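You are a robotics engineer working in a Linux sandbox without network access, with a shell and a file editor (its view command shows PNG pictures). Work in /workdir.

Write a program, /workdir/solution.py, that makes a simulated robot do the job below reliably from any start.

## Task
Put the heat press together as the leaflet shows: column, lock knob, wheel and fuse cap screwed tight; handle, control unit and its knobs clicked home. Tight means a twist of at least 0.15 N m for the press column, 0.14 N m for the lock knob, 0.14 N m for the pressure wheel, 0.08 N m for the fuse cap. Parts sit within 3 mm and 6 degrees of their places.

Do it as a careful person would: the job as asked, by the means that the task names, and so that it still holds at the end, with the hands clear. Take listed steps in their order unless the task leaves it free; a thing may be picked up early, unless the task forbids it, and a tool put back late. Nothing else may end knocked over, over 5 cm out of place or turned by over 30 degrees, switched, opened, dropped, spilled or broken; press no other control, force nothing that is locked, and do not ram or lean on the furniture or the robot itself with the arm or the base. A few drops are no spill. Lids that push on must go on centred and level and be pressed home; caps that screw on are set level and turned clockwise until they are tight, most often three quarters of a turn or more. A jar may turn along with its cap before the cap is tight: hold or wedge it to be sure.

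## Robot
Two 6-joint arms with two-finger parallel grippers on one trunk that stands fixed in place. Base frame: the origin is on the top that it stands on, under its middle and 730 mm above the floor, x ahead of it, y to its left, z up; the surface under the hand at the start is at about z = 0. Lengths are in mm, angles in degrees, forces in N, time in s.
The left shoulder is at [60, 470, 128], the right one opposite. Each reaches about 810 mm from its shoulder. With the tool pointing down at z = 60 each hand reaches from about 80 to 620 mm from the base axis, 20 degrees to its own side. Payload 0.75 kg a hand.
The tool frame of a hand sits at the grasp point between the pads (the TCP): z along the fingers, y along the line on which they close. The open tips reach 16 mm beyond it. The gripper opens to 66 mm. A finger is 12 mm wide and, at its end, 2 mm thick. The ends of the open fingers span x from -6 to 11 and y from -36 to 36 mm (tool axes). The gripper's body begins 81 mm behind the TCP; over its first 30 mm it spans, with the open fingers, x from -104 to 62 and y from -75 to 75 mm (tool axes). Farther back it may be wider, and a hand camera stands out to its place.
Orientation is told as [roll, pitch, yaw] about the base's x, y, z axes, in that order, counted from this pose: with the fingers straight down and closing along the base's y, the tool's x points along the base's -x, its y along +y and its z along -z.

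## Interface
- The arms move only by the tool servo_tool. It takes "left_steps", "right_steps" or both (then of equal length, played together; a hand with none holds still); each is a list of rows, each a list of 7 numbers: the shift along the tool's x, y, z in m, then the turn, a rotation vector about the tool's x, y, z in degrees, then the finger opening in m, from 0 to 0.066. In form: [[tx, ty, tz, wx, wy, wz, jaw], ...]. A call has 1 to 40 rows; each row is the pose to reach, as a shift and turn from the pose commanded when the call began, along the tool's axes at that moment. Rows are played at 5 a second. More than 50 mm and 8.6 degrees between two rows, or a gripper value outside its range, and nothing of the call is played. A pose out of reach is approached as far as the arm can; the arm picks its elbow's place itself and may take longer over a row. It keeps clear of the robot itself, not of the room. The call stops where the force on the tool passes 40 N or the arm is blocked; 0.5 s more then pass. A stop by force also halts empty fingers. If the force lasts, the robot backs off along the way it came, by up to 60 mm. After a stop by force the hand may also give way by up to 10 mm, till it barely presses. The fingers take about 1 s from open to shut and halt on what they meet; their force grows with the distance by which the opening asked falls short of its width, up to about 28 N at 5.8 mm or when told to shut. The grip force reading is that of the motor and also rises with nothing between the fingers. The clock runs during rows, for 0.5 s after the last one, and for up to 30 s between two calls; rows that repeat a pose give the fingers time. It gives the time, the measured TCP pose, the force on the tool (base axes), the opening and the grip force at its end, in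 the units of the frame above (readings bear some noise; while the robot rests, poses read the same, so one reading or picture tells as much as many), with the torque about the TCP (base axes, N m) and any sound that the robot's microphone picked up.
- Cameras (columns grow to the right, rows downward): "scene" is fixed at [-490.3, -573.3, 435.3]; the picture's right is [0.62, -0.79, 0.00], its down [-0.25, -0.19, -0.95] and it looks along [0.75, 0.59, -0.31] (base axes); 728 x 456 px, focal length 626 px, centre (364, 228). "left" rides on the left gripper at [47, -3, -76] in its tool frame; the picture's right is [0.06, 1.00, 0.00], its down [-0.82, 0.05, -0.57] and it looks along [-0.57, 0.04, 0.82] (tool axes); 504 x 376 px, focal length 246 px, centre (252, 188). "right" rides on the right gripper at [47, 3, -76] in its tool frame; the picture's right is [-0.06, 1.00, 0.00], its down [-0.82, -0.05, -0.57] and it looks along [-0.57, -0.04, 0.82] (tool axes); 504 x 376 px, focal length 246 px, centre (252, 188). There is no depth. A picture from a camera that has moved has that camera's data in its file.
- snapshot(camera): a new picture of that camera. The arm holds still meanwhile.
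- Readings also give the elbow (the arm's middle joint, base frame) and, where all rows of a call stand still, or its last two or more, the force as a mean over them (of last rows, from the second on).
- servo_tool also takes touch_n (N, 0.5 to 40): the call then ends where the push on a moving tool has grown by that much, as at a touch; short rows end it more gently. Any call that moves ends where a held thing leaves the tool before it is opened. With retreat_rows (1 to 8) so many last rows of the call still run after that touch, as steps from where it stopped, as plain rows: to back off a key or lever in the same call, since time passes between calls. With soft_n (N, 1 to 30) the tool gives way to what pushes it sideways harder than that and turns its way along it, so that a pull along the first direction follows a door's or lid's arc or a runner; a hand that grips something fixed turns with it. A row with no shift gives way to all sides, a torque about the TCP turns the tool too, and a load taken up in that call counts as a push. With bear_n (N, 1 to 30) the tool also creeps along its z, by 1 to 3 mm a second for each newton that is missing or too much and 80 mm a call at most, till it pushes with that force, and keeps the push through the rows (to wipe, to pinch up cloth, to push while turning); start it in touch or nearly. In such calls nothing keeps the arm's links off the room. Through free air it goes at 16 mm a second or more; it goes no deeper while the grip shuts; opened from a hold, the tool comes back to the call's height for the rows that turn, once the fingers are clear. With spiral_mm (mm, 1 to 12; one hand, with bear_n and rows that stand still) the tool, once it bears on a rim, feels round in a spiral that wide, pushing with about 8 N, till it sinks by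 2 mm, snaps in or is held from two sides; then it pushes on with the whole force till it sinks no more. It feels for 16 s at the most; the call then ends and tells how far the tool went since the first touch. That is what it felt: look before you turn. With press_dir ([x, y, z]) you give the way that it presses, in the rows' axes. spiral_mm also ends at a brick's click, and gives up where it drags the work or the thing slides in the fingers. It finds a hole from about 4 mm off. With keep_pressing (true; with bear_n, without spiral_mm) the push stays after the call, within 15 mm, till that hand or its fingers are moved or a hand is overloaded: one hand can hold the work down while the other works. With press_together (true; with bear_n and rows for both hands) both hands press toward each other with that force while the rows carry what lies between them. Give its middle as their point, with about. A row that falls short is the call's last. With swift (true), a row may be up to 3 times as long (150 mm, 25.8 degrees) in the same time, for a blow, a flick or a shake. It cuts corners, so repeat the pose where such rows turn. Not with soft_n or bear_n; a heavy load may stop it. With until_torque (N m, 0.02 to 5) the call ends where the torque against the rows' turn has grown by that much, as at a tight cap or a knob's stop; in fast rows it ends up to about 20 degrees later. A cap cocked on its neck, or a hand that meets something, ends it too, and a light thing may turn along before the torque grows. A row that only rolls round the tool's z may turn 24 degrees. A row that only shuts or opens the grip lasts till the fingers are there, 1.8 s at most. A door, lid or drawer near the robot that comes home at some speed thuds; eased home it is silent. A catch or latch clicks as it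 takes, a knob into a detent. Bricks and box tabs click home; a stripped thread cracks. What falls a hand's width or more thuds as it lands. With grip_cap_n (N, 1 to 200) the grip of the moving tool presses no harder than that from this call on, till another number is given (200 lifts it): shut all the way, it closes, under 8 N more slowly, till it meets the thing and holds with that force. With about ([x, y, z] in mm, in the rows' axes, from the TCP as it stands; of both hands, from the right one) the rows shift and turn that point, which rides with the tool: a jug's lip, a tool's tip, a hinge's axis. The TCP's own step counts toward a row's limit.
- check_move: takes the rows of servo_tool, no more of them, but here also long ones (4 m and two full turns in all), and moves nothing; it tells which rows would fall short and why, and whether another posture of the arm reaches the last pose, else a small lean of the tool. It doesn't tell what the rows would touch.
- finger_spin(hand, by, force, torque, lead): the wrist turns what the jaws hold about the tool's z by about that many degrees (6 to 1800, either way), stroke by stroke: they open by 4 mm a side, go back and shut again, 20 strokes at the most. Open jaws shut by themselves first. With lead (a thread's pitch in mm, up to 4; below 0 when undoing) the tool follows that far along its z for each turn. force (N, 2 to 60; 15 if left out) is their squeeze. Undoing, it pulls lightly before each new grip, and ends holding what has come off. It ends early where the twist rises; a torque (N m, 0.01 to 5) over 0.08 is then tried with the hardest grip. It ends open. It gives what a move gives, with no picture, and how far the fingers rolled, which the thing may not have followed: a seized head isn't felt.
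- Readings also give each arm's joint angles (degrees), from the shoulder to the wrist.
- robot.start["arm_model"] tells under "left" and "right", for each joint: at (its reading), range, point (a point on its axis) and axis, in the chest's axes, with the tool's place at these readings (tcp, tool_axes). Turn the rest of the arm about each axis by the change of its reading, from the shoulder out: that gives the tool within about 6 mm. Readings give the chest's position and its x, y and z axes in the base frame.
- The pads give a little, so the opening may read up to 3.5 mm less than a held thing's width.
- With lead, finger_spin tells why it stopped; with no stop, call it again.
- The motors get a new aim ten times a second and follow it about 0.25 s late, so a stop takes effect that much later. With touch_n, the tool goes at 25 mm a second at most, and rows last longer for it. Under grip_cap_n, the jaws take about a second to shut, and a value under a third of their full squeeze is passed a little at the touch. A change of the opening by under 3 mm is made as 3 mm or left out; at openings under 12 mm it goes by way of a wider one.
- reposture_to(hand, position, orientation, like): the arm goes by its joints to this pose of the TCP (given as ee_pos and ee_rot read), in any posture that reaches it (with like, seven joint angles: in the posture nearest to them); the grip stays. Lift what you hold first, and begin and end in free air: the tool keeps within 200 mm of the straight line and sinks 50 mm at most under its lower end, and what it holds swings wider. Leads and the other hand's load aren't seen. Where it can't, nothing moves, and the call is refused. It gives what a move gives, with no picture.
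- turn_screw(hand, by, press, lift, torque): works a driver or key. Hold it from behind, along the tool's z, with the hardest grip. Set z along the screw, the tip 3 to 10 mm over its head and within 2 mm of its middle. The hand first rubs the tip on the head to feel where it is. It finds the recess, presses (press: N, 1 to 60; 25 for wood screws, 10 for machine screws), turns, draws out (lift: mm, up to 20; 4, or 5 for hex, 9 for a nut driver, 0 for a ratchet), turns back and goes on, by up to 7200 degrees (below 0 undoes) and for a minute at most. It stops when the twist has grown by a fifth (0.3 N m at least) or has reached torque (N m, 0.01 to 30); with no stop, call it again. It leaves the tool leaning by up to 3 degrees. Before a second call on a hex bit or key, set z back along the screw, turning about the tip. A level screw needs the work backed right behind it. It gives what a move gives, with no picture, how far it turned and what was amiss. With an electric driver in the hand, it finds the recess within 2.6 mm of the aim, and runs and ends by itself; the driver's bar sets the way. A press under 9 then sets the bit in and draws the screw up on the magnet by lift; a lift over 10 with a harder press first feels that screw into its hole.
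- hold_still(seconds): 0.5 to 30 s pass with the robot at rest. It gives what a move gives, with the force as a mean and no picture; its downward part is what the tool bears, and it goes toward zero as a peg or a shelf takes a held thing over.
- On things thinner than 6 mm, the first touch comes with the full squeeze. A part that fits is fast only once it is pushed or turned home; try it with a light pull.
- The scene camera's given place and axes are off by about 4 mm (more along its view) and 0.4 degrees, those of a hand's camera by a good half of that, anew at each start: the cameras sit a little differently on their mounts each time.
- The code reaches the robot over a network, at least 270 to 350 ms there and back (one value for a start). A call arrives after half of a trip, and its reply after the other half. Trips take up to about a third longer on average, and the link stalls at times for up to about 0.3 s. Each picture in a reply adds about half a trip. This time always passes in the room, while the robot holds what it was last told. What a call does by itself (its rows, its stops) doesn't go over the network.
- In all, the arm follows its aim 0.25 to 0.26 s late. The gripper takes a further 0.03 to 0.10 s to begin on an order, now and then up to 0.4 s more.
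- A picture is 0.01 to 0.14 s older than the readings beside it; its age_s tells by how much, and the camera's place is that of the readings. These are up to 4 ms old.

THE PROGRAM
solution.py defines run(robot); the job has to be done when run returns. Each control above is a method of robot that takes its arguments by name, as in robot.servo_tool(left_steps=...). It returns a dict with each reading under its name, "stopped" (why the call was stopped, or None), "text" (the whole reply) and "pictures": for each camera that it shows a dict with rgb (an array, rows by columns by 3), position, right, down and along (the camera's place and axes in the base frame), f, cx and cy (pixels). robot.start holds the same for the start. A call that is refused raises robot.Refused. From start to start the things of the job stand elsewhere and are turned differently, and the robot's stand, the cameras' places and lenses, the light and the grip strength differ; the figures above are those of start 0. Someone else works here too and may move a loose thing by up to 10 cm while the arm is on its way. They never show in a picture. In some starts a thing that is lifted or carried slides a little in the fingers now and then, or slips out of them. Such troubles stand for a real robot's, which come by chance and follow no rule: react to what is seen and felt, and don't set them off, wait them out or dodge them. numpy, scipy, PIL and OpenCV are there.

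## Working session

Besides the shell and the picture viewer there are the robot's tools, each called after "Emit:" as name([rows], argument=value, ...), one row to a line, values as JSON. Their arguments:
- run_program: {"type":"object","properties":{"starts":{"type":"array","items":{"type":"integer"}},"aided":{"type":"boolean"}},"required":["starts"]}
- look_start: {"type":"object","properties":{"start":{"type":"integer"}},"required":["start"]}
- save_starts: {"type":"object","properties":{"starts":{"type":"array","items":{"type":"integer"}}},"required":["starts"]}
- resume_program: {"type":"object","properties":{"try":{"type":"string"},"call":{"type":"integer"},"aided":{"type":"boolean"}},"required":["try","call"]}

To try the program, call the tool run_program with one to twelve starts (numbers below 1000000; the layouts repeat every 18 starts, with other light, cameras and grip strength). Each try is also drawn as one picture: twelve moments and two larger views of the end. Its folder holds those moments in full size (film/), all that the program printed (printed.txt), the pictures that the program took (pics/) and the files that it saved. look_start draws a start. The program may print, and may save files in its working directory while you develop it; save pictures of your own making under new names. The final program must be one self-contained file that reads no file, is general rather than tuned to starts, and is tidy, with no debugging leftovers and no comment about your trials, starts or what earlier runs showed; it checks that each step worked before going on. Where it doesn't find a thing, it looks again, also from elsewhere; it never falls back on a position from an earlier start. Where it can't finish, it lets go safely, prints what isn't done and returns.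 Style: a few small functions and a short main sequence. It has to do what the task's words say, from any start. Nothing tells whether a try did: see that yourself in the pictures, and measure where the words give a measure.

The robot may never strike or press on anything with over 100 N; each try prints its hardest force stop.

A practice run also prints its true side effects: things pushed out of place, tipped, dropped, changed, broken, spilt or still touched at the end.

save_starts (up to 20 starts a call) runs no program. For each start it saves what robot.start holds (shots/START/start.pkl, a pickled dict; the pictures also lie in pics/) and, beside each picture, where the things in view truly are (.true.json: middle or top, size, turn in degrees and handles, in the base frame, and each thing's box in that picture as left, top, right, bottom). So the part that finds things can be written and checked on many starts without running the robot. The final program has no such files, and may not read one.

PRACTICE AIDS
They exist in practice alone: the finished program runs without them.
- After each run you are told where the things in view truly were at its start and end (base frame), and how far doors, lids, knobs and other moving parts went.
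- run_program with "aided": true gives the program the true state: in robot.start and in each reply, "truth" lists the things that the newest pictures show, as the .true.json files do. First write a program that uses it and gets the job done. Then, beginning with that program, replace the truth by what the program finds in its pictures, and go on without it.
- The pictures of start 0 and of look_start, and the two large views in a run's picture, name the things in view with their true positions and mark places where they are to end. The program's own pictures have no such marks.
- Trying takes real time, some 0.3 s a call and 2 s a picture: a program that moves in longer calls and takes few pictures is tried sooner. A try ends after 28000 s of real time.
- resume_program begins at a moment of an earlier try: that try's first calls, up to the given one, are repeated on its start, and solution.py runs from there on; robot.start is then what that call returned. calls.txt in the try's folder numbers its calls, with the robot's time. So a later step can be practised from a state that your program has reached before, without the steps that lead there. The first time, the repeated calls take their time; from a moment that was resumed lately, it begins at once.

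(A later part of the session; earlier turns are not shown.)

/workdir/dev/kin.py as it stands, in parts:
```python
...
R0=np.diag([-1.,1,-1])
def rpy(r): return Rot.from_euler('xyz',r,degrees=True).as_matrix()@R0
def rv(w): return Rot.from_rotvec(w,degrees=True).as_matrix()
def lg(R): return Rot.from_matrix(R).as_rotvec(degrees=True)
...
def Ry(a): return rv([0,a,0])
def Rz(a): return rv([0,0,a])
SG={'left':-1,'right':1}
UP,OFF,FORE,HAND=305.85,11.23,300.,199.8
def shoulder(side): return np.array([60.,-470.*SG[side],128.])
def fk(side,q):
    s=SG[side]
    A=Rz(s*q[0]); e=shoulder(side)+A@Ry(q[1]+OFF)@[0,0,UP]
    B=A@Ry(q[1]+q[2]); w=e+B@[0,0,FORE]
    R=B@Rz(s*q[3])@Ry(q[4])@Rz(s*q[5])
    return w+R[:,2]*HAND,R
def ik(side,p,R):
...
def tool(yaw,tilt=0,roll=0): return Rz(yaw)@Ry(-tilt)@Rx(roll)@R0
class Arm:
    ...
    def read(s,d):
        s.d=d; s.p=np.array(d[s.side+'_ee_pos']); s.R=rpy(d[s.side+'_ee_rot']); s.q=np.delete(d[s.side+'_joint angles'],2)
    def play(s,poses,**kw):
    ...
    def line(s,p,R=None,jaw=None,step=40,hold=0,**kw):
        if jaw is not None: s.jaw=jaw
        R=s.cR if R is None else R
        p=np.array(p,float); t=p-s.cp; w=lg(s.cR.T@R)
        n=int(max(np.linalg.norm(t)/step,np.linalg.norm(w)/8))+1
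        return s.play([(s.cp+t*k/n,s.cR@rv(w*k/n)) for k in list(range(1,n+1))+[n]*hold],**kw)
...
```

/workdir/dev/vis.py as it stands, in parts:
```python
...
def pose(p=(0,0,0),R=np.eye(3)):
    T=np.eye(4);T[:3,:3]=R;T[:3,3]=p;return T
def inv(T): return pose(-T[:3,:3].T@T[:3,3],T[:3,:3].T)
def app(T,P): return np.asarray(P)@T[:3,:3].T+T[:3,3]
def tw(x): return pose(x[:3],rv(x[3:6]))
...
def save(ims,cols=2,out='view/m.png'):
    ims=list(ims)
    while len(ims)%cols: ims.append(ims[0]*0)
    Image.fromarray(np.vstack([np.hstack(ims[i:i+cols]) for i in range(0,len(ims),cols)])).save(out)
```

```bash
cd /workdir; cat > dev/an2.py <<'EOF'
from vis import *
V=pickle.load(open('dev/pnp.pkl','rb'))
def chain(side,q):
    s=SG[side]; o=shoulder(side); A=Rz(s*q[0]); e=o+A@Ry(q[1]+OFF)@[0,0,UP]; B=A@Ry(q[1]+q[2]); w=e+B@[0,0,FORE]
    Cc=B@Rz(s*q[3]); R=Cc@Ry(q[4])@Rz(s*q[5])
    return np.array([o,o,e,w,w,w]),np.array([[0,0,s],A[:,1],A[:,1],s*B[:,2],Cc[:,1],s*R[:,2]]),w+R[:,2]*HAND,R
def grav(side,q):
    P,Z,p,R=chain(side,q); ms=[(1,.8,(P[1]+P[2])/2),(2,.75,(P[2]+P[3])/2),(5,.9,P[3]+R[:,2]*80)]
    return np.array([sum(m*9.81e-3*np.cross(c-P[j],[0,0,-1])@Z[j] for k,m,c in ms if k>=j) for j in range(6)])
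SZ=dict(mount=6,off=6,bt=3,br=3,sag=6,gain=6,play=6,len=3,sin=6,cos=6,fr=6)
def model(v,x):
    q=v['q']; Z=lambda k:x.get(k,np.zeros(SZ[k]))
    q2=q+Z('off')+Z('sag')*v['g']+Z('gain')*(q-[55,15,75,0,85,0])/100+Z('play')*np.tanh((q-v['cq']-[0,.3,.1,0,0,0])/.1)+Z('sin')*np.sin(np.radians(q))+Z('cos')*np.cos(np.radians(q))
    P,_,p,R=chain(v['side'],q2); l=Z('len'); p=p+(P[2]-P[1])/UP*l[0]+(P[3]-P[2])/FORE*l[1]
    S=pose(shoulder(v['side']))
    return S@pose(Z('bt'),rv(Z('br')))@inv(S)@pose(p,R)@tw(Z('mount'))@inv(v['tool'])@v['nom']
def fit(W,keys,show=True):
    def un(x):
        o={};i=0
        for k in keys:o[k]=x[i:i+SZ[k]];i+=SZ[k]
        return o
    def res(x,raw=False):
        X=un(x);r=[]
        for v in W:
            D=inv(model(v,X))@v['cam']; d=np.r_[D[:3,3],lg(D[:3,:3])]
            if raw:
                E=model(v,X)@inv(v['cam']); c=v['B'][:3,3]; r.append(np.r_[app(E,c)-c,lg(E[:3,:3])])
            else: r.append(v['L']@d)
        return np.array(r) if raw else np.r_[np.concatenate(r),x*.05]
    s=least_squares(res,np.zeros(sum(SZ[k] for k in keys)),loss='soft_l1',max_nfev=15)
    r=res(s.x,True); print('  ',keys,'rms',np.round(1.48*np.median(np.abs(r),0),2),'cost %.0f'%s.cost)
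    if show: print('       ',un(s.x))
if __name__=='__main__':
  for run in ('006_start2','006_start12'):
    for side in ('left','right'):
        W=[v for v in V if v['run']==run and v['side']==side and v['qual']>.65 and v['q'] is not None and v['tag']=='base']
        for v in W: v['g']=grav(side,v['q']); v['L']=np.linalg.cholesky(np.linalg.inv(np.linalg.inv(v['H'])+np.diag([.1,.1,.1,.03,.03,.03])**2)).T
        print(run,side,len(W))
        for keys in (['mount','off'],['mount','off','bt'],['mount','off','bt','br'],['mount','off','bt','sag'],['mount','off','bt','br','sag','gain','len']): fit(W,keys)
EOF
time python3 dev/an2.py
```

```text
006_start2 left 36
   ['mount', 'off'] rms [0.24 0.39 0.61 0.42 0.22 0.1 ] cost 198
        {'mount': array([ 0.6 , -0.86,  0.12, -0.05, -0.04, -1.45]), 'off': array([-0.6 , -0.51,  0.96,  1.91, -1.46,  1.44])}
   ['mount', 'off', 'bt'] rms [0.31 0.24 0.39 0.26 0.22 0.07] cost 134
        {'mount': array([ 0.17, -0.9 ,  0.86,  0.01,  0.05, -1.66]), 'off': array([-0.2 , -0.53,  0.7 ,  1.88, -1.44,  1.62]), 'bt': array([ 1.98,  3.26, -0.98])}
   ['mount', 'off', 'bt', 'br'] rms [0.21 0.24 0.61 0.19 0.28 0.11] cost 136
        {'mount': array([ 0.48, -0.7 ,  0.13, -0.03, -0.01, -1.4 ]), 'off': array([-0.31, -0.37,  0.79,  1.83, -1.46,  1.41]), 'bt': array([-0.65,  0.85, -0.4 ]), 'br': array([-0.22,  0.22,  0.31])}
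   ['mount', 'off', 'bt', 'sag'] rms [0.28 0.31 0.5  0.33 0.28 0.08] cost 162
        {'mount': array([ 0.37, -0.61,  0.21,  0.03,  0.01, -1.45]), 'off': array([-0.59, -0.79,  0.32,  1.89, -1.46,  1.45]), 'bt': array([-0.29,  0.69, -0.37]), 'sag': array([ 0.  ,  0.04,  0.16,  0.06, -0.38,  0.  ])}
   ['mount', 'off', 'bt', 'br', 'sag', 'gain', 'len'] rms [0.24 0.29 0.47 0.16 0.2  0.1 ] cost 113
        {'mount': array([ 0.36, -0.84,  0.36, -0.05,  0.02, -1.42]), 'off': array([-0.3 , -0.35,  0.22,  1.8 , -1.46,  1.42]), 'bt': array([-0.38,  0.48, -0.49]), 'br': array([-0.39,  0.1 ,  0.3 ]), 'sag': array([ 0.  ,  0.01,  0.16,  0.07, -0.06,  0.  ]), 'gain': array([ 0.06,  0.29,  0.09, -0.11,  0.17, -0.09]), 'len': array([-0.66, -0.28,  0.  ])}
006_start2 right 28
   ['mount', 'off'] rms [0.52 0.77 1.17 0.93 0.24 0.17] cost 367
        {'mount': array([-0.64,  0.6 , -3.52,  0.01, -0.29, -1.51]), 'off': array([-1.38, -0.18,  0.41,  5.12, -1.08, -1.51])}
   ['mount', 'off', 'bt'] rms [0.89 0.76 0.99 0.64 0.22 0.2 ] cost 313
        {'mount': array([-0.31,  0.39, -0.98, -0.  , -0.43, -1.51]), 'off': array([-1.44, -0.37,  0.39,  5.15, -1.1 , -1.51]), 'bt': array([-0.64, -1.83, -0.4 ])}
   ['mount', 'off', 'bt', 'br'] rms [0.69 0.8  1.27 0.36 0.51 0.29] cost 351
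        {'mount': array([-0.17,  0.14, -0.6 , -0.04, -0.42, -1.62]), 'off': array([-0.72, -0.35,  0.65,  5.05, -1.16, -1.62]), 'bt': array([-0.37, -0.99, -0.21]), 'br': array([ 0.46,  0.37, -0.71])}
   ['mount', 'off', 'bt', 'sag'] rms [2.01 1.63 1.5  1.45 0.28 0.31] cost 838
        {'mount': array([ 0.12,  0.11, -0.3 , -0.1 , -0.  , -1.05]), 'off': array([-1.  , -0.49, -0.08,  4.09, -0.97, -1.05]), 'bt': array([ 0.07, -0.4 , -0.01]), 'sag': array([ 0.  ,  0.01,  0.07, -0.15,  0.31,  0.  ])}
   ['mount', 'off', 'bt', 'br', 'sag', 'gain', 'len'] rms [0.49 0.77 0.74 0.49 0.35 0.23] cost 307
        {'mount': array([ 0.01,  0.27, -0.29, -0.  , -0.5 , -1.61]), 'off': array([-0.68, -0.41,  0.05,  4.94, -1.21, -1.6 ]), 'bt': array([-0.03, -0.49, -0.17]), 'br': array([ 0.67,  0.05, -0.69]), 'sag': array([-0.  ,  0.02,  0.21, -0.14,  0.29, -0.  ]), 'gain': array([ 0.92,  0.35, -0.06, -0.15,  0.45,  0.01]), 'len': array([-0.18, -0.2 ,  0.  ])}
006_start12 left 19
   ['mount', 'off'] rms [0.61 0.78 0.9  0.71 0.46 0.13] cost 188
        {'mount': array([-1.12, -1.67, -1.75, -0.2 , -0.41, -0.32]), 'off': array([-1.26, -0.4 ,  0.54,  4.09, -0.35,  0.35])}
   ['mount', 'off', 'bt'] rms [0.24 0.39 0.4  0.4  0.29 0.13] cost 93
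        {'mount': array([-1.76, -0.62,  0.06,  0.16, -0.3 , -0.4 ]), 'off': array([-1.2 , -0.57,  0.19,  4.07, -0.43,  0.39]), 'bt': array([-1.19,  3.49, -2.28])}
   ['mount', 'off', 'bt', 'br'] rms [0.33 0.48 0.4  0.37 0.36 0.16] cost 110
        {'mount': array([-1.33, -0.91, -0.37,  0.04, -0.4 , -0.34]), 'off': array([-0.63, -0.36,  0.32,  4.06, -0.46,  0.35]), 'bt': array([-1.21,  2.21, -0.57]), 'br': array([-0.08,  0.01,  0.63])}
   ['mount', 'off', 'bt', 'sag'] rms [0.58 0.45 0.58 0.36 0.42 0.18] cost 125
        {'mount': array([-0.83, -0.86,  0.  ,  0.06, -0.51, -0.38]), 'off': array([-1.21, -0.98,  0.3 ,  4.02, -0.51,  0.38]), 'bt': array([-0.51,  1.04, -0.34]), 'sag': array([-0.  ,  0.04,  0.11,  0.23, -0.62,  0.  ])}
   ['mount', 'off', 'bt', 'br', 'sag', 'gain', 'len'] rms [0.56 0.74 0.76 0.29 0.38 0.28] cost 180
        {'mount': array([-0.41, -0.45,  0.05,  0.1 , -0.49, -0.27]), 'off': array([-0.7 , -0.34,  0.14,  4.28, -0.62,  0.27]), 'bt': array([-0.22,  0.41, -0.2 ]), 'br': array([-0.36, -0.35,  0.71]), 'sag': array([-0.  ,  0.01,  0.19,  0.17, -0.18, -0.  ]), 'gain': array([ 0.44,  0.35, -0.12, -0.2 , -0.05,  0.04]), 'len': array([-0.43, -0.32,  0.  ])}
006_start12 right 28
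   ['mount', 'off'] rms [0.71 0.83 0.96 0.29 1.02 0.2 ] cost 306
        {'mount': array([-1.7 ,  1.86, -3.35,  0.14, -0.33, -1.15]), 'off': array([ 0.72, -0.3 ,  0.85, -0.44, -2.53, -1.09])}
   ['mount', 'off', 'bt'] rms [0.32 0.35 0.44 0.26 0.4  0.07] cost 139
        {'mount': array([-1.49,  1.33, -2.23,  0.14, -0.38, -1.56]), 'off': array([-0.16, -0.11,  0.11, -0.33, -2.29, -1.53]), 'bt': array([-9.46,  0.46, -2.24])}
   ['mount', 'off', 'bt', 'br'] rms [0.21 0.46 0.44 0.18 0.15 0.06] cost 104
        {'mount': array([-1.3 ,  1.45, -3.21,  0.13, -0.41, -1.41]), 'off': array([-0.01,  0.9 ,  0.01, -0.3 , -2.3 , -1.44]), 'bt': array([-8.6 , -0.12, -3.1 ]), 'br': array([ 0.59, -0.84,  0.02])}
   ['mount', 'off', 'bt', 'sag'] rms [0.32 0.37 0.59 0.29 0.54 0.1 ] cost 162
        {'mount': array([-1.85,  1.32, -0.8 ,  0.09, -0.32, -1.36]), 'off': array([ 0.24, -0.69,  1.81, -0.33, -2.52, -1.36]), 'bt': array([-5.19, -0.52, -1.62]), 'sag': array([ 0.  ,  0.02, -0.31,  0.28,  0.43,  0.  ])}
   ['mount', 'off', 'bt', 'br', 'sag', 'gain', 'len'] rms [0.38 0.39 0.66 0.27 0.14 0.1 ] cost 140
        {'mount': array([-1.45,  1.34, -0.14,  0.04, -0.36, -1.12]), 'off': array([ 0.28, -0.41,  0.39, -0.21, -2.27, -1.12]), 'bt': array([-1.34, -0.24, -1.03]), 'br': array([ 0.64, -1.16,  0.29]), 'sag': array([-0.  ,  0.12,  0.08,  0.42,  0.07,  0.  ]), 'gain': array([ 0.69, -0.07,  0.37, -0.34,  0.23, -0.02]), 'len': array([-0.75, -0.68,  0.  ])}
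real	0m28.573s
user	0m28.086s
sys	0m0.064s
```

```bash
cd /workdir; python3 - <<'EOF'
s=open('dev/an2.py').read()
s=s.replace("""    s=least_squares(res,np.zeros(sum(SZ[k] for k in keys)),loss='soft_l1',max_nfev=15)
""","""    n=sum(SZ[k] for k in keys); x=np.zeros(n)
    for it in range(4):
        e,J=jac(lambda d:res(x+d),n); d=np.zeros(n)
        for k in range(10):
            r=e+J@d; m=len(W)*6; w=np.r_[np.repeat(1/(1+(r[:m].reshape(-1,6)**2).sum(1)/9),6),np.ones(n)] if (it or k) else np.ones(len(e))
            d=-np.linalg.solve(J.T@(J*w[:,None]),J.T@(w*e))
        x+=d
    s=type('S',(),dict(x=x,cost=np.median((res(x)[:m].reshape(-1,6)**2).sum(1))*100))
""").replace("['mount','off','bt','br','sag','gain','len'])","['mount','off','bt','br','sag'],['mount','off','bt','br','sag','gain','len'])")
open('dev/an2.py','w').write(s)
EOF
python3 dev/an2.py | sed 's/array//g; s/  */ /g'
```

```text
006_start2 left 36
 ['mount', 'off'] rms [0.24 0.33 0.57 0.4 0.24 0.09] cost 1769
 {'mount': ([ 0.51, -0.92, 0.28, -0.06, -0.02, -1.43]), 'off': ([-0.61, -0.53, 0.95, 1.92, -1.43, 1.44])}
 ['mount', 'off', 'bt'] rms [0.29 0.24 0.47 0.26 0.24 0.07] cost 791
 {'mount': ([ 0.09, -0.96, 0.75, -0.01, 0.08, -1.62]), 'off': ([-0.23, -0.54, 0.7 , 1.9 , -1.43, 1.63]), 'bt': ([ 1.86, 3.18, -1.08])}
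 ['mount', 'off', 'bt', 'br'] rms [0.26 0.21 0.33 0.18 0.19 0.06] cost 812
 {'mount': ([ 0.22, -0.99, 0.29, -0.07, 0.06, -1.47]), 'off': ([-0.19, -0.01, 0.59, 1.82, -1.41, 1.48]), 'bt': ([-0.34, 2.3 , -1.48]), 'br': ([-0.52, 0.02, 0.31])}
 ['mount', 'off', 'bt', 'sag'] rms [0.33 0.25 0.43 0.2 0.17 0.07] cost 857
 {'mount': ([ 0.17, -0.95, -1.1 , 0. , 0.06, -1.64]), 'off': ([-0.2 , -0.65, 0.86, 1.91, -1.39, 1.64]), 'bt': ([ 2.39, 2.87, -3.16]), 'sag': ([ 0. , 0.01, -0.03, -0.32, -0.34, 0. ])}
 ['mount', 'off', 'bt', 'br', 'sag'] rms [0.26 0.2 0.34 0.17 0.19 0.06] cost 804
 {'mount': ([ 0.22, -0.99, 0.45, -0.07, 0.07, -1.47]), 'off': ([-0.19, 0.05, 0.54, 1.82, -1.41, 1.48]), 'bt': ([-0.32, 2.19, -1.4 ]), 'br': ([-0.61, -0.04, 0.32]), 'sag': ([ 0. , 0. , 0.02, 0.1 , -0.03, 0. ])}
 ['mount', 'off', 'bt', 'br', 'sag', 'gain', 'len'] rms [0.24 0.23 0.33 0.16 0.18 0.06] cost 548
 {'mount': ([ 0.1 , -0.99, 3.31, -0.07, 0.03, -1.47]), 'off': ([-0.21, 0.6 , 0.79, 1.81, -1.54, 1.47]), 'bt': ([-3.4 , 7.1 , -1.17]), 'br': ([-0.6 , -0.04, 0.28]), 'sag': ([ 0. , -0.07, -0.03, -0.95, -0.23, 0. ]), 'gain': ([-0.47, -0.03, -0.63, -1.17, -0.43, -0.09]), 'len': ([3.62, 3.47, 0. ])}
006_start2 right 28
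 ['mount', 'off'] rms [0.67 0.71 1.17 0.95 0.17 0.17] cost 5244
 {'mount': ([-0.75, 0.72, -3.47, 0.02, -0.23, -1.52]), 'off': ([-1.38, -0.23, 0.46, 5.12, -1.11, -1.52])}
 ['mount', 'off', 'bt'] rms [0.37 0.64 0.6 0.26 0.28 0.1 ] cost 1460
 {'mount': ([-1.24, 0.81, 0.45, -0.01, -0.17, -1.28]), 'off': ([-1.08, -0.4 , -0.02, 5.06, -1.2 , -1.28]), 'bt': ([-0.1 , -6.76, -2.75])}
 ['mount', 'off', 'bt', 'br'] rms [0.25 0.47 0.54 0.14 0.23 0.11] cost 830
 {'mount': ([-1.07, 0.43, 0.15, -0.03, -0.18, -1.52]), 'off': ([-0.71, 0.28, -0.13, 4.99, -1.17, -1.52]), 'bt': ([-3.29, -5.18, -2.33]), 'br': ([ 0.63, 0.07, -0.71])}
 ['mount', 'off', 'bt', 'sag'] rms [0.4 0.5 0.4 0.24 0.25 0.11] cost 1402
 {'mount': ([-1.29, 0.64, -0.57, -0.05, -0.16, -1.31]), 'off': ([-1.12, -0.01, -0.14, 5.04, -1.1 , -1.31]), 'bt': ([-0.94, -7. , -3.38]), 'sag': ([ 0. , -0.02, -0.04, -0.33, -0.19, 0. ])}
 ['mount', 'off', 'bt', 'br', 'sag'] rms [0.22 0.42 0.47 0.14 0.24 0.1 ] cost 721
 {'mount': ([-1.1 , 0.41, 1.58, -0.04, -0.19, -1.51]), 'off': ([-0.7 , 0.87, 0.19, 4.97, -1.26, -1.51]), 'bt': ([-3.68, -6. , -1.29]), 'br': ([ 1.01, -0.14, -0.71]), 'sag': ([ 0. , -0.02, -0.09, 0.34, 0.31, 0. ])}
 ['mount', 'off', 'bt', 'br', 'sag', 'gain', 'len'] rms [0.22 0.47 0.36 0.14 0.23 0.11] cost 600
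 {'mount': ([-1.47, 0.26, 4.65, -0.05, -0.15, -1.55]), 'off': ([-0.72, 1.13, 0.66, 4.97, -1.47, -1.55]), 'bt': ([ -7.59, -11.99, -2.05]), 'br': ([ 1.18, -0.22, -0.72]), 'sag': ([ 0. , -0.1 , -0.03, 0.49, 0.16, 0. ]), 'gain': ([-0.54, 0.43, -0.84, 0.12, -0.34, -0.01]), 'len': ([3.96, 6.42, 0. ])}
006_start12 left 19
 ['mount', 'off'] rms [0.59 0.46 0.79 0.59 0.34 0.12] cost 4371
 {'mount': ([-0.89, -2.28, -1.47, -0.35, -0.48, -0.35]), 'off': ([-1.28, -0.28, 0.33, 4.11, -0.19, 0.36])}
 ['mount', 'off', 'bt'] rms [0.26 0.35 0.35 0.36 0.26 0.1 ] cost 1836
 {'mount': ([-1.93, -0.49, -0.09, 0.16, -0.27, -0.36]), 'off': ([-1.27, -0.63, 0.18, 4.09, -0.4 , 0.36]), 'bt': ([-1.7 , 3.16, -2.89])}
 ['mount', 'off', 'bt', 'br'] rms [0.37 0.38 0.38 0.2 0.22 0.06] cost 1009
 {'mount': ([-1.98, -0.82, -1.56, 0.03, -0.21, -0.32]), 'off': ([-0.66, 0.73, -0.02, 4.05, -0.31, 0.32]), 'bt': ([-2.55, 3. , -4.71]), 'br': ([-1.14, -0.51, 0.69])}
 ['mount', 'off', 'bt', 'sag'] rms [0.28 0.46 0.38 0.15 0.16 0.1 ] cost 874
 {'mount': ([-1.81, -0.8 , -6.87, 0.07, -0.29, -0.36]), 'off': ([-1.25, -0.42, 1.86, 4.12, -0.2 , 0.37]), 'bt': ([ -1.03, 1.96, -10.5 ]), 'sag': ([ 0. , -0.04, -0.45, -1.34, -1.27, 0. ])}
 ['mount', 'off', 'bt', 'br', 'sag'] rms [0.28 0.47 0.43 0.13 0.16 0.09] cost 963
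 {'mount': ([-1.89, -0.84, -4.48, 0.06, -0.25, -0.35]), 'off': ([-0.59, 0.45, 1.74, 4.11, -0.25, 0.36]), 'bt': ([-1.25, 2.08, -8.39]), 'br': ([-0.88, -0.47, 0.68]), 'sag': ([ 0. , -0.03, -0.41, -0.47, -0.77, 0. ])}
 ['mount', 'off', 'bt', 'br', 'sag', 'gain', 'len'] rms [0.16 0.43 0.44 0.15 0.12 0.1 ] cost 742
 {'mount': ([-2.16, -0.92, -1.77, 0.06, -0.25, -0.35]), 'off': ([-0.61, -0.25, 2.19, 4.07, -0.22, 0.35]), 'bt': ([-3.05, 5.73, -9.45]), 'br': ([-0.77, -0.38, 0.65]), 'sag': ([ 0. , -0.02, -0.4 , -0.21, -1.35, 0. ]), 'gain': ([ 0.06, -0.41, -1.01, 0.44, -1.09, -0.09]), 'len': ([2.33, 4.64, 0. ])}
006_start12 right 28
 ['mount', 'off'] rms [0.59 0.73 0.85 0.24 1.19 0.19] cost 5289
 {'mount': ([-2.4 , 1.58, -3.67, 0.1 , -0.17, -1.15]), 'off': ([ 0.68, -0.26, 0.81, -0.39, -2.5 , -1.15])}
 ['mount', 'off', 'bt'] rms [0.4 0.42 0.45 0.24 0.35 0.05] cost 1114
 {'mount': ([-1.46, 1.3 , -1.76, 0.16, -0.41, -1.58]), 'off': ([-0.25, -0.06, 0.05, -0.35, -2.26, -1.58]), 'bt': ([-10.42, 0.66, -1.66])}
 ['mount', 'off', 'bt', 'br'] rms [0.26 0.39 0.45 0.2 0.15 0.08] cost 581
 {'mount': ([-1.29, 1.42, -3.02, 0.14, -0.41, -1.42]), 'off': ([ 0.01, 1.02, -0.04, -0.31, -2.31, -1.42]), 'bt': ([-8.7 , -0.47, -2.86]), 'br': ([ 0.66, -0.86, 0.01])}
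 ['mount', 'off', 'bt', 'sag'] rms [0.31 0.44 0.5 0.19 0.37 0.07] cost 925
 {'mount': ([-1.31, 1.23, -5.31, 0.15, -0.43, -1.62]), 'off': ([-0.32, -0.2 , 0.64, -0.39, -2.2 , -1.62]), 'bt': ([-10.55, 2.64, -4.76]), 'sag': ([ 0. , 0.02, -0.13, -0.59, -0.36, 0. ])}
 ['mount', 'off', 'bt', 'br', 'sag'] rms [0.27 0.4 0.45 0.22 0.18 0.07] cost 491
 {'mount': ([-1.24, 1.34, -5.22, 0.12, -0.41, -1.42]), 'off': ([ 0. , 0.32, 0.64, -0.3 , -2.23, -1.43]), 'bt': ([-7.78, 1.47, -5.13]), 'br': ([ 0.4 , -0.75, -0. ]), 'sag': ([ 0. , 0.03, -0.1 , -0.26, -0.39, 0. ])}
 ['mount', 'off', 'bt', 'br', 'sag', 'gain', 'len'] rms [0.23 0.32 0.44 0.19 0.13 0.07] cost 386
 {'mount': ([-1.23, 1.3 , -4.13, 0.12, -0.44, -1.44]), 'off': ([-0.02, -0.86, 1.29, -0.32, -2.15, -1.44]), 'bt': ([-9.01, -0.11, -5.27]), 'br': ([ 0.06, -0.54, -0.02]), 'sag': ([ 0. , 0.17, -0.33, -0.42, -0.5 , 0. ]), 'gain': ([ 0.19, -1.61, -0.06, 0.09, -0.27, -0.06]), 'len': ([1.25, 0.26, 0. ])}
```

```bash
cd /workdir
cat > dev/truth.py <<'EOF'
import json,collections
def truth(s):
    T={}
    for c in ['scene','left','right']:
        for t in json.load(open(f'/workdir/shots/{s}/pics/000_{c}.true.json'))['things']: T[t['name']]=t
    return T
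EOF
python3 -c "
import sys;sys.path.insert(0,'dev')
from kin import *
from truth import truth
print('reach tool-down: h=60 %d, h=80 %d, h=120 %d, h=160 %d, h=190 %d, h=230 %d'%tuple(np.sqrt(603**2-(np.array([60,80,120,160,190,230])+72)**2)))
for s in range(18):
    b=truth(s)['heat press base']; o=[]
    for n,l in (('boss',(-40,66)),('post',(-40,-45.5)),('heat',(79,-45)),('fuse',(79,32))):
        p=np.array(b['centre'])+Rz(b['yaw'])@[*l,0]; o.append('%s (%3d,%4d) L%d R%d'%(n,p[0],p[1],*[np.hypot(*(p-shoulder(x))[:2]) for x in ('left','right')]))
    print('%2d'%s,' | '.join(o))
"
```

```text
reach tool-down: h=60 588, h=80 583, h=120 571, h=160 556, h=190 543, h=230 521
 0 boss (212, 156) L348 R644 | post (231,  46) L457 R543 | heat (348,  67) L495 R609 | fuse (335, 143) L427 R672
 1 boss (370,  84) L494 R635 | post (387, 194) L427 R741 | heat (270, 212) L332 R714 | fuse (257, 136) L387 R638
 2 boss (256,  95) L423 R598 | post (291, -10) L533 R514 | heat (404,  26) L561 R604 | fuse (380,  99) L489 R653
 3 boss (396, 169) L450 R722 | post (284, 161) L381 R670 | heat (293,  43) L486 R563 | fuse (370,  48) L523 R604
 4 boss (414,  32) L563 R614 | post (399, 142) L471 R700 | heat (281, 125) L409 R635 | fuse (292,  49) L480 R568
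 5 boss (310, -40) L568 R497 | post (346,  64) L496 R606 | heat (233, 103) L405 R599 | fuse (208,  30) L464 R522
 6 boss (399, 144) L470 R702 | post (288, 156) L388 R667 | heat (276,  38) L483 R552 | fuse (353,  30) L528 R579
 7 boss (370, -22) L582 R544 | post (343,  85) L477 R624 | heat (228,  56) L446 R552 | fuse (247, -18) L522 R489
 8 boss (417, 108) L508 R680 | post (306, 120) L427 R640 | heat (294,   2) L523 R527 | fuse (371,  -5) L568 R558
 9 boss (414, 102) L510 R673 | post (302, 108) L435 R627 | heat (296, -10) L535 R516 | fuse (373, -14) L577 R553
10 boss (307,   7) L524 R537 | post (417,  24) L570 R610 | heat (398, 142) L471 R699 | fuse (322, 130) L429 R654
11 boss (310,  92) L452 R615 | post (321, -18) L554 R522 | heat (440,  -5) L608 R600 | fuse (432,  71) L545 R656
12 boss (320, -70) L599 R477 | post (349,  37) L520 R584 | heat (234,  67) L438 R565 | fuse (214,  -6) L500 R488
13 boss (317, 136) L421 R659 | post (302,  26) L505 R552 | heat (419,  10) L583 R600 | fuse (430,  86) L533 R668
14 boss (283,  85) L444 R599 | post (289, -25) L546 R500 | heat (408, -18) L600 R569 | fuse (404,  58) L536 R630
15 boss (414, -25) L608 R568 | post (302, -33) L558 R499 | heat (311,-151) L670 R405 | fuse (388,-146) L698 R460
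16 boss (345, -54) L597 R503 | post (298,  46) L486 R568 | heat (190,  -4) L492 R483 | fuse (222, -74) L568 R427
17 boss (312, 124) L427 R646 | post (329,  14) L529 R554 | heat (447,  33) L583 R635 | fuse (435, 109) L519 R690
```

```bash
cd /workdir; cat > dev/plot.py <<'EOF'
import numpy as np,cv2
from PIL import Image
def panel(series,title='',w=400,h=260,line=False):
    im=np.full((h,w,3),255,np.uint8); X=np.concatenate([s[0] for s in series]);Y=np.concatenate([s[1] for s in series])
    x0,x1,y0,y1=X.min(),X.max()+1e-9,Y.min(),Y.max()+1e-9
    f=lambda x,y:(int(40+(x-x0)/(x1-x0)*(w-50)),int(h-20-(y-y0)/(y1-y0)*(h-40)))
    cv2.line(im,f(x0,0),f(x1,0),(200,200,200));cv2.line(im,f(0,y0),f(0,y1),(200,200,200))
    for (x,y),c in zip(series,[(220,0,0),(0,0,220),(0,150,0),(200,120,0),(150,0,150),(0,0,0)]*3):
        for a,b in zip(x,y): cv2.circle(im,f(a,b),2,c,-1)
        if line: cv2.polylines(im,[np.array([f(a,b) for a,b in zip(x,y)])],False,c)
    for t,p in ((title,(60,12)),('%.2f'%y1,(0,25)),('%.2f'%y0,(0,h-22)),('%.2f'%x0,(30,h-4)),('%.2f'%x1,(w-50,h-4))): cv2.putText(im,t,p,0,.4,(0,0,0))
    return im
def grid(ims,cols,out='view/m.png'):
    ims=list(ims)
    while len(ims)%cols: ims.append(ims[0]*0)
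    Image.fromarray(np.vstack([np.hstack(ims[i:i+cols]) for i in range(0,len(ims),cols)])).save(out)
EOF
cat > dev/an3.py <<'EOF'
from an2 import *
from plot import *
D=[]
for run,side in (('006_start2','left'),('006_start12','left'),('005_start13','left'),('005_start13','right')):
    r=[]
    for e in pickle.load(open(f'runs/{run}/log.pkl','rb')):
        if e['kind']=='move' and e['side']==side:
            d=e['d']; q=ik(side,d[side+'_ee_pos'],rpy(d[side+'_ee_rot']))
            if q is None or e['cq'] is None: continue
            P,Z,p,R=chain(side,q); tau=np.cross(Z,p-P)@d[side+'_wrist_force']/1000+Z@d[side+'_torque']
            r.append([q-e['cq'],tau,grav(side,q),q])
    D.append(np.array(r))
grid([panel([(d[:,0,j],d[:,1,j]) for d in D],'J%d tau vs q-cq'%(j+1)) for j in range(6)]+[panel([(d[:,2,j],d[:,0,j]) for d in D],'J%d q-cq vs grav'%(j+1)) for j in (1,2)]+[panel([(np.arange(len(d)),d[:,0,j]) for d in D],'J%d q-cq vs n'%(j+1)) for j in (0,1,3,5)],4)
EOF
python3 dev/an3.py
```

```text
(no output)
```

View /workdir/view/m.png

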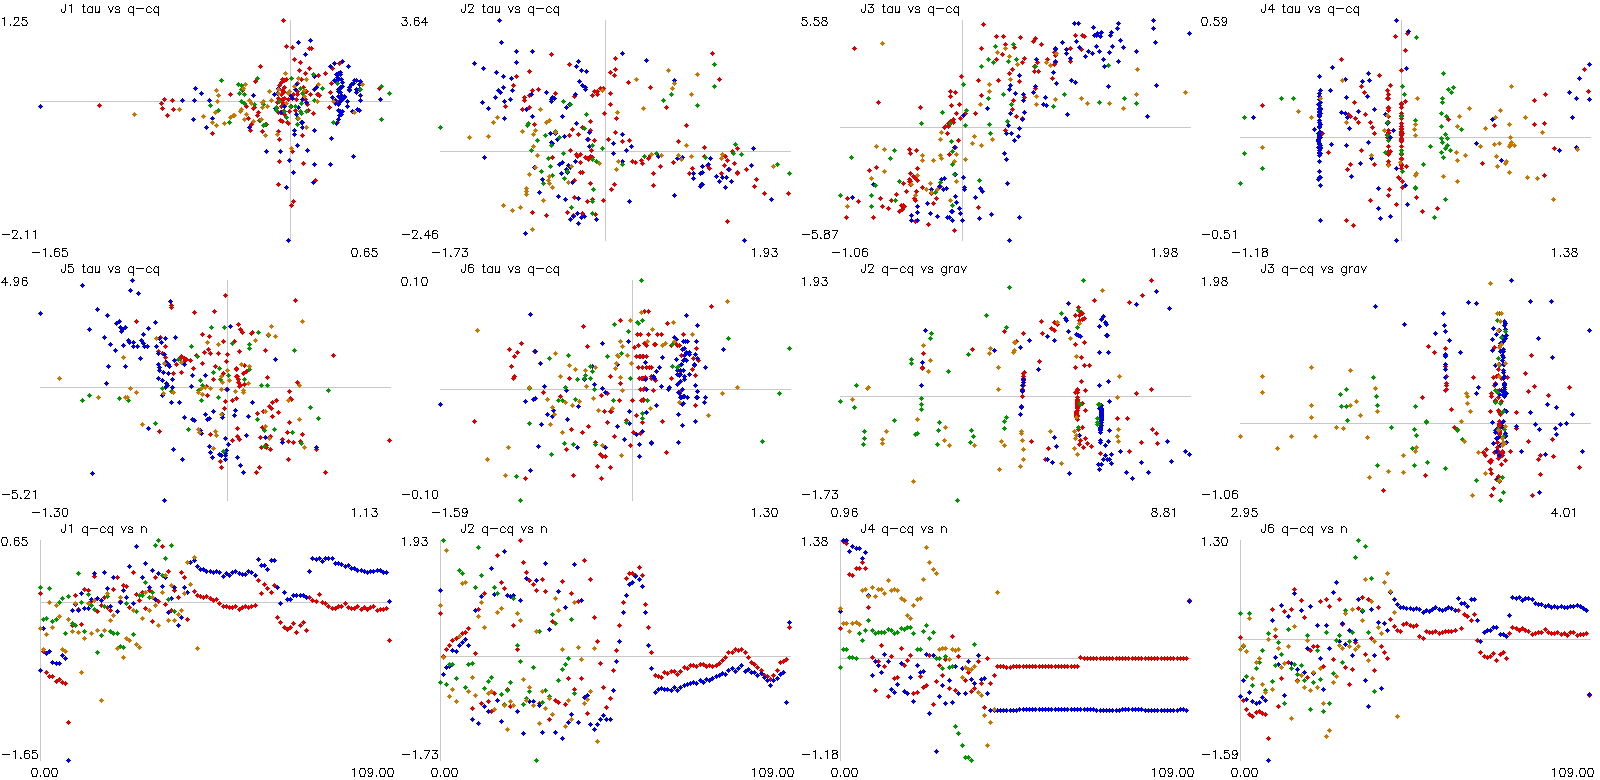

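```bash
cd /workdir; cat > dev/e4.py <<'EOF'
def run(robot):
    np.set_printoptions(suppress=True,linewidth=200,precision=2)
    out=open('out.txt','w')
    def P(*a): print(*a,file=out,flush=True)
    log=[]; L=Arm(robot,'left',log)
    def extra(d): return ' / '.join(l for l in d['text'].split('\n') if not l.startswith(('right','chest','left_','left joints','truth')))
    def show(tag,d=None):
        q=ik('left',L.p,L.R); cq=ik('left',L.cp,L.cR)
        P(tag,L.p,'dp',L.p-L.cp,'dq',q-cq,L.d['left_wrist_force'],extra(d) if d else '')
    def rep(p,R):
        d=robot.reposture_to(hand='left',position=[float(v) for v in p],orientation=Rot.from_matrix(R@R0).as_euler('xyz',degrees=True).tolist()); L.read(d); L.cp=np.array(p,float); L.cR=R; show('rep',d)
    rep([330,200,200],tool(-45))
    show('still',L.line(L.cp))
    rep([330,200,200],tool(-45))
    q0=ik('left',L.cp,L.cR)
    for k in (2,3,4,5,3,1,0,-1,-2,-3,0,1,2,2,2):
        L.play([fk('left',q0+k*np.array([1,-1,1,1,1,1]))]); show('j%d'%k)
    d=robot.hold_still(seconds=5); L.read(d); show('hold',d)
    rep([380,620,200],tool(25)); 
    L.line([450,680,50]); show('low')
    for z in (30,20,15,10,5,0,-5,-10,-15,-20,-25,-30,-20,-10,0,10,20,30):
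        d=L.line([450,680,z]); show('z%d'%z,d)
        if d['stopped']: break
    rep([450,680,50],tool(25))
    d=L.line([450,680,0],step=5,touch_n=6); show('touch',d)
    for n in (5,15,28):
        d=L.line(L.cp,hold=10,bear_n=n); show('bear%d'%n,d)
    d=L.line(L.cp); show('after',d)
    d=L.line(L.cp+[0,0,100]); show('up',d)
EOF
cat dev/kin.py dev/e4.py > solution.py
```

```text
(no output)
```

Emit:
run_program(starts=[8], aided=true)

```text
start 8: the program ran to its end; ended at 53 s after 35 calls; force stops 1, the hardest at 49 N; side effects: none; picture: runs/007_start8/film.png
truly, at the start (base frame, mm): heat press base middle [348.0, 76.0, 25.0], turned -96.0 degrees; lower platen middle [232.0, 442.0, 15.0], turned -90.0 degrees; silicone pad middle [315.0, 442.0, 11.0], turned -90.0 degrees; heater head middle [400.0, 442.0, 54.0], turned -90.0 degrees; coil spring middle [127.0, 290.0, 13.0], turned -40.0 degrees; spacer tube middle [239.0, 290.0, 45.0], turned 20.0 degrees; press arm middle [475.0, 417.0, 18.0], turned 0.0 degrees; fuse middle [385.0, -285.0, 21.0], turned -90.0 degrees; press column middle [465.0, 298.0, 73.0], turned -90.0 degrees; lock knob middle [210.0, -150.0, 17.0], turned -93.0 degrees; pressure wheel middle [144.0, -221.0, 12.0], turned 151.0 degrees; handle rod middle [460.0, -285.0, 48.0], turned -90.0 degrees; handle grip middle [216.0, -100.0, 18.0], turned 102.0 degrees; control unit middle [425.0, -125.0, 34.0], turned -90.0 degrees; heat knob middle [281.0, -86.0, 13.0], turned -137.0 degrees; time knob middle [342.0, -257.0, 13.0], turned 121.0 degrees
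truly, at the end (base frame, mm): heat press base middle [348.0, 76.0, 25.0], turned -96.0 degrees; lower platen middle [232.0, 442.0, 15.0], turned -90.0 degrees; silicone pad middle [315.0, 442.0, 11.0], turned -90.0 degrees; heater head middle [400.0, 442.0, 54.0], turned -90.0 degrees; coil spring middle [127.0, 290.0, 13.0], turned -40.0 degrees; spacer tube middle [239.0, 290.0, 45.0], turned 20.0 degrees; press arm middle [475.0, 417.0, 18.0], turned 0.0 degrees; fuse middle [385.0, -285.0, 21.0], turned -90.0 degrees; press column middle [465.0, 298.0, 73.0], turned -90.0 degrees; lock knob middle [210.0, -150.0, 17.0], turned -93.0 degrees; pressure wheel middle [144.0, -221.0, 12.0], turned 151.0 degrees; handle rod middle [460.0, -285.0, 48.0], turned -90.0 degrees; handle grip middle [216.0, -100.0, 18.0], turned 102.0 degrees; control unit middle [425.0, -125.0, 34.0], turned -90.0 degrees; heat knob middle [281.0, -86.0, 13.0], turned -137.0 degrees; time knob middle [342.0, -257.0, 13.0], turned 121.0 degrees
STOP stopped in row 1 (left hand): the force on the tool passed its limit at 49 N (the readings are from after the stop); the commanded pose is now the measured one
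STOP stopped in row 4 (left hand): the force on the tool changed by as much as was asked; the commanded pose now lies on the row's line, as far along as the tool got
```

```bash
cd /workdir; cat $(ls -d runs/* | tail -1)/out.txt | sed 's/  */ /g' | cut -c1-420
```

```text
rep [330.9 200.2 193.2] dp [ 0.9 0.2 -6.8] dq [-0.12 1.07 -0.06 0.01 0.29 0.28] [6.2, -4.4, 4.1] time_s: 1.4
still [330.4 200. 192.9] dp [ 0.4 0. -7.1] dq [-0.04 1.03 0.04 0. 0.22 0.16] [4.5, -3.4, 3.1] time_s: 2.5
rep [330.3 200. 192.6] dp [ 0.3 0. -7.4] dq [-0.03 1.09 0.03 0. 0.28 0.17] [3.4, -2.4, 2.8] time_s: 3.6
j2 [308.7 197.8 190.7] dp [ 5.17 -0.84 -12.25] dq [-0.45 2.01 -0.14 -0.09 -0.33 -0.44] [7.9, -8.3, 1.6] 
j3 [294.9 197. 192. ] dp [ 4.54 -1.54 -12.47] dq [-0.27 2.04 -0.07 -0.18 -0.39 -0.36] [7.7, -8.1, 2.1] 
j4 [280.7 197. 195.5] dp [ 3.44 -1.82 -10.52] dq [-0.1 1.82 -0.13 -0.22 -0.23 -0.15] [7.2, -8.6, 2.2] 
j5 [268. 197.6 197.2] dp [ 3.75 -1.9 -10.41] dq [-0.12 1.77 -0.07 -0.27 -0.37 -0.31] [7.5, -7.5, 1.5] 
j3 [286.6 201.3 200.5] dp [-3.76 2.76 -3.97] dq [ 0.24 0.03 0.77 -0.16 0.45 0.19] [-7.8, 6.9, -3.1] 
j1 [312.1 202. 196.6] dp [-4.64 2.88 -4.86] dq [ 0.13 -0.01 0.98 0.15 0.41 0.17] [-6.6, 6.7, -3.7] 
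j0 [326. 202.1 195. ] dp [-4. 2.1 -5. ] dq [0.09 0.06 0.9 0.21 0.25 0.28] [-7.5, 6.7, -3.1] 
j-1 [339.3 203.9 193.6] dp [-3.98 2.63 -4.97] dq [ 0.03 0.04 0.9 0.19 0.35 -0.1 ] [-8.5, 6.3, -3.2] 
j-2 [352.4 204.9 191.5] dp [-4.17 1.98 -5.68] dq [0.14 0.07 0.97 0.12 0.19 0.15] [-7.3, 7.1, -3.1] 
j-3 [366.1 207.1 189.5] dp [-3.75 2.14 -6.31] dq [0.05 0.13 1. 0.17 0.12 0.2 ] [-8.0, 5.8, -3.0] 
j0 [334.7 198.9 187.9] dp [ 4.7 -1.1 -12.1] dq [-0.32 1.92 -0.15 -0.11 -0.37 -0.51] [8.7, -7.6, 2.1] 
j1 [320.7 198.4 190.1] dp [ 3.96 -0.72 -11.36] dq [-0.27 1.87 -0.17 -0.17 -0.1 -0.42] [9.4, -8.0, 1.3] 
j2 [306.9 197.9 191.4] dp [ 3.37 -0.74 -11.55] dq [-0.16 1.89 -0.11 -0.28 -0.03 -0.23] [8.2, -8.2, 1.6] 
j2 [306.3 197.9 191.5] dp [ 2.77 -0.74 -11.45] dq [-0.09 1.88 -0.11 -0.27 0.08 -0.16] [7.6, -8.2, 2.1] 
j2 [306.1 198.1 191.5] dp [ 2.57 -0.54 -11.45] dq [-0.09 1.82 -0.04 -0.27 0.06 -0.16] [8.1, -6.3, 1.8] 
hold [305.3 198.5 191.5] dp [ 1.77 -0.14 -11.45] dq [-0.04 1.73 0.08 -0.27 0.14 -0.21] [6.0, -4.7, 0.4] time_s: 25.9
rep [382.3 619.4 189. ] dp [ 2.3 -0.6 -11. ] dq [ 0.3 1.94 -0.2 -0.1 0.35 0.01] [11.4, 4.2, 4.1] time_s: 28.4
low [442.1 676. 45.6] dp [-7.9 -4. -4.4] dq [-0.04 -0.41 1.63 0.04 -0.01 0.04] [-9.9, -5.3, 0.8] 
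z30 [447.7 679.7 28.6] dp [-2.3 -0.3 -1.4] dq [-0.14 -0.05 0.4 0.09 -0.04 -0.19] [2.8, 1.3, 4.8] time_s: 31.4
z20 [449. 680.5 18.2] dp [-1. 0.5 -1.8] dq [-0.16 0.24 -0.01 0.1 0.08 -0.1 ] [3.0, 1.9, 3.6] time_s: 32.5
z15 [449. 680.7 17.5] dp [-1. 0.7 2.5] dq [-0.18 -0.27 -0.09 0.11 0.47 0.26] [3.6, 1.6, 16.3] time_s: 33.7
z10 [449.2 680.7 17.3] dp [-0.8 0.7 7.3] dq [-0.13 -0.83 -0.19 0.01 0.93 0.77] [0.1, -0.3, 21.7] time_s: 34.7
z5 [449.3 680.8 17.1] dp [-0.7 0.8 12.1] dq [-0.14 -1.41 -0.27 0.01 1.38 1.05] [-4.2, -1.5, 28.5] time_s: 35.8
z0 [449.2 680.7 16.7] dp [-0.8 0.7 16.7] dq [-0.1 -2.13 -0.06 -0.09 1.49 1.25] [-5.7, -3.8, 35.9] time_s: 36.9
z-5 [449.5 680.6 17.5] dp [-0.5 0.6 22.5] dq [-0.07 -2.81 -0.19 -0.09 2.09 1.58] [-5.0, -3.7, 3.2] time_s: 38.1 / stops so far: 1, the hardest at 49 N / stopped in row 1 (left hand): the force on the tool passed its limit at 49 N (the readings are from after the stop); the commanded pose is now the measured one
rep [443.5 677.1 28.6] dp [ -6.5 -2.9 -21.4] dq [-0.1 2.16 1.05 0.06 -0.7 -0.02] [-1.2, -0.7, -6.0] time_s: 39.3 / stops so far: 1, the hardest at 49 N
touch [446.6 678.7 28.5] dp [-3.4 -1.3 28.5] dq [-0.07 -2.58 -1.9 0.02 5.88 0.02] [-4.2, -2.6, -2.3] time_s: 41.0 / stops so far: 1, the hardest at 49 N / stopped in row 4 (left hand): the force on the tool changed by as much as was asked; the commanded pose now lies on the row's line, as far along as the tool got
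bear5 [449.4 680.3 17.3] dp [-0.6 0.3 17.3] dq [-0.06 -1.57 -1.15 -0.02 3.13 0.45] [3.5, 1.8, 10.2] time_s: 44.1 / stops so far: 1, the hardest at 49 N
bear15 [449.5 680.3 17.1] dp [-0.5 0.3 17.1] dq [-0.06 -1.71 -0.88 -0.01 2.69 0.54] [0.3, -0.9, 18.1] time_s: 47.2 / stops so far: 1, the hardest at 49 N
bear28 [449.6 680.7 16.8] dp [-0.4 0.7 16.8] dq [-0.11 -1.86 -0.55 0.01 2.11 1.28] [-6.4, -5.1, 30.9] time_s: 50.3 / stops so far: 1, the hardest at 49 N
after [449.6 680.6 16.8] dp [-0.4 0.6 16.8] dq [-0.1 -1.87 -0.54 0.01 2.1 1.3 ] [-6.6, -6.1, 30.8] time_s: 51.3 / stops so far: 1, the hardest at 49 N
up [445.1 678.1 79.8] dp [ -4.9 -1.9 -20.2] dq [-0.1 2.18 0.71 0.04 0.02 0.09] [-1.3, -0.8, -6.2] time_s: 52.8 / stops so far: 1, the hardest at 49 N
```

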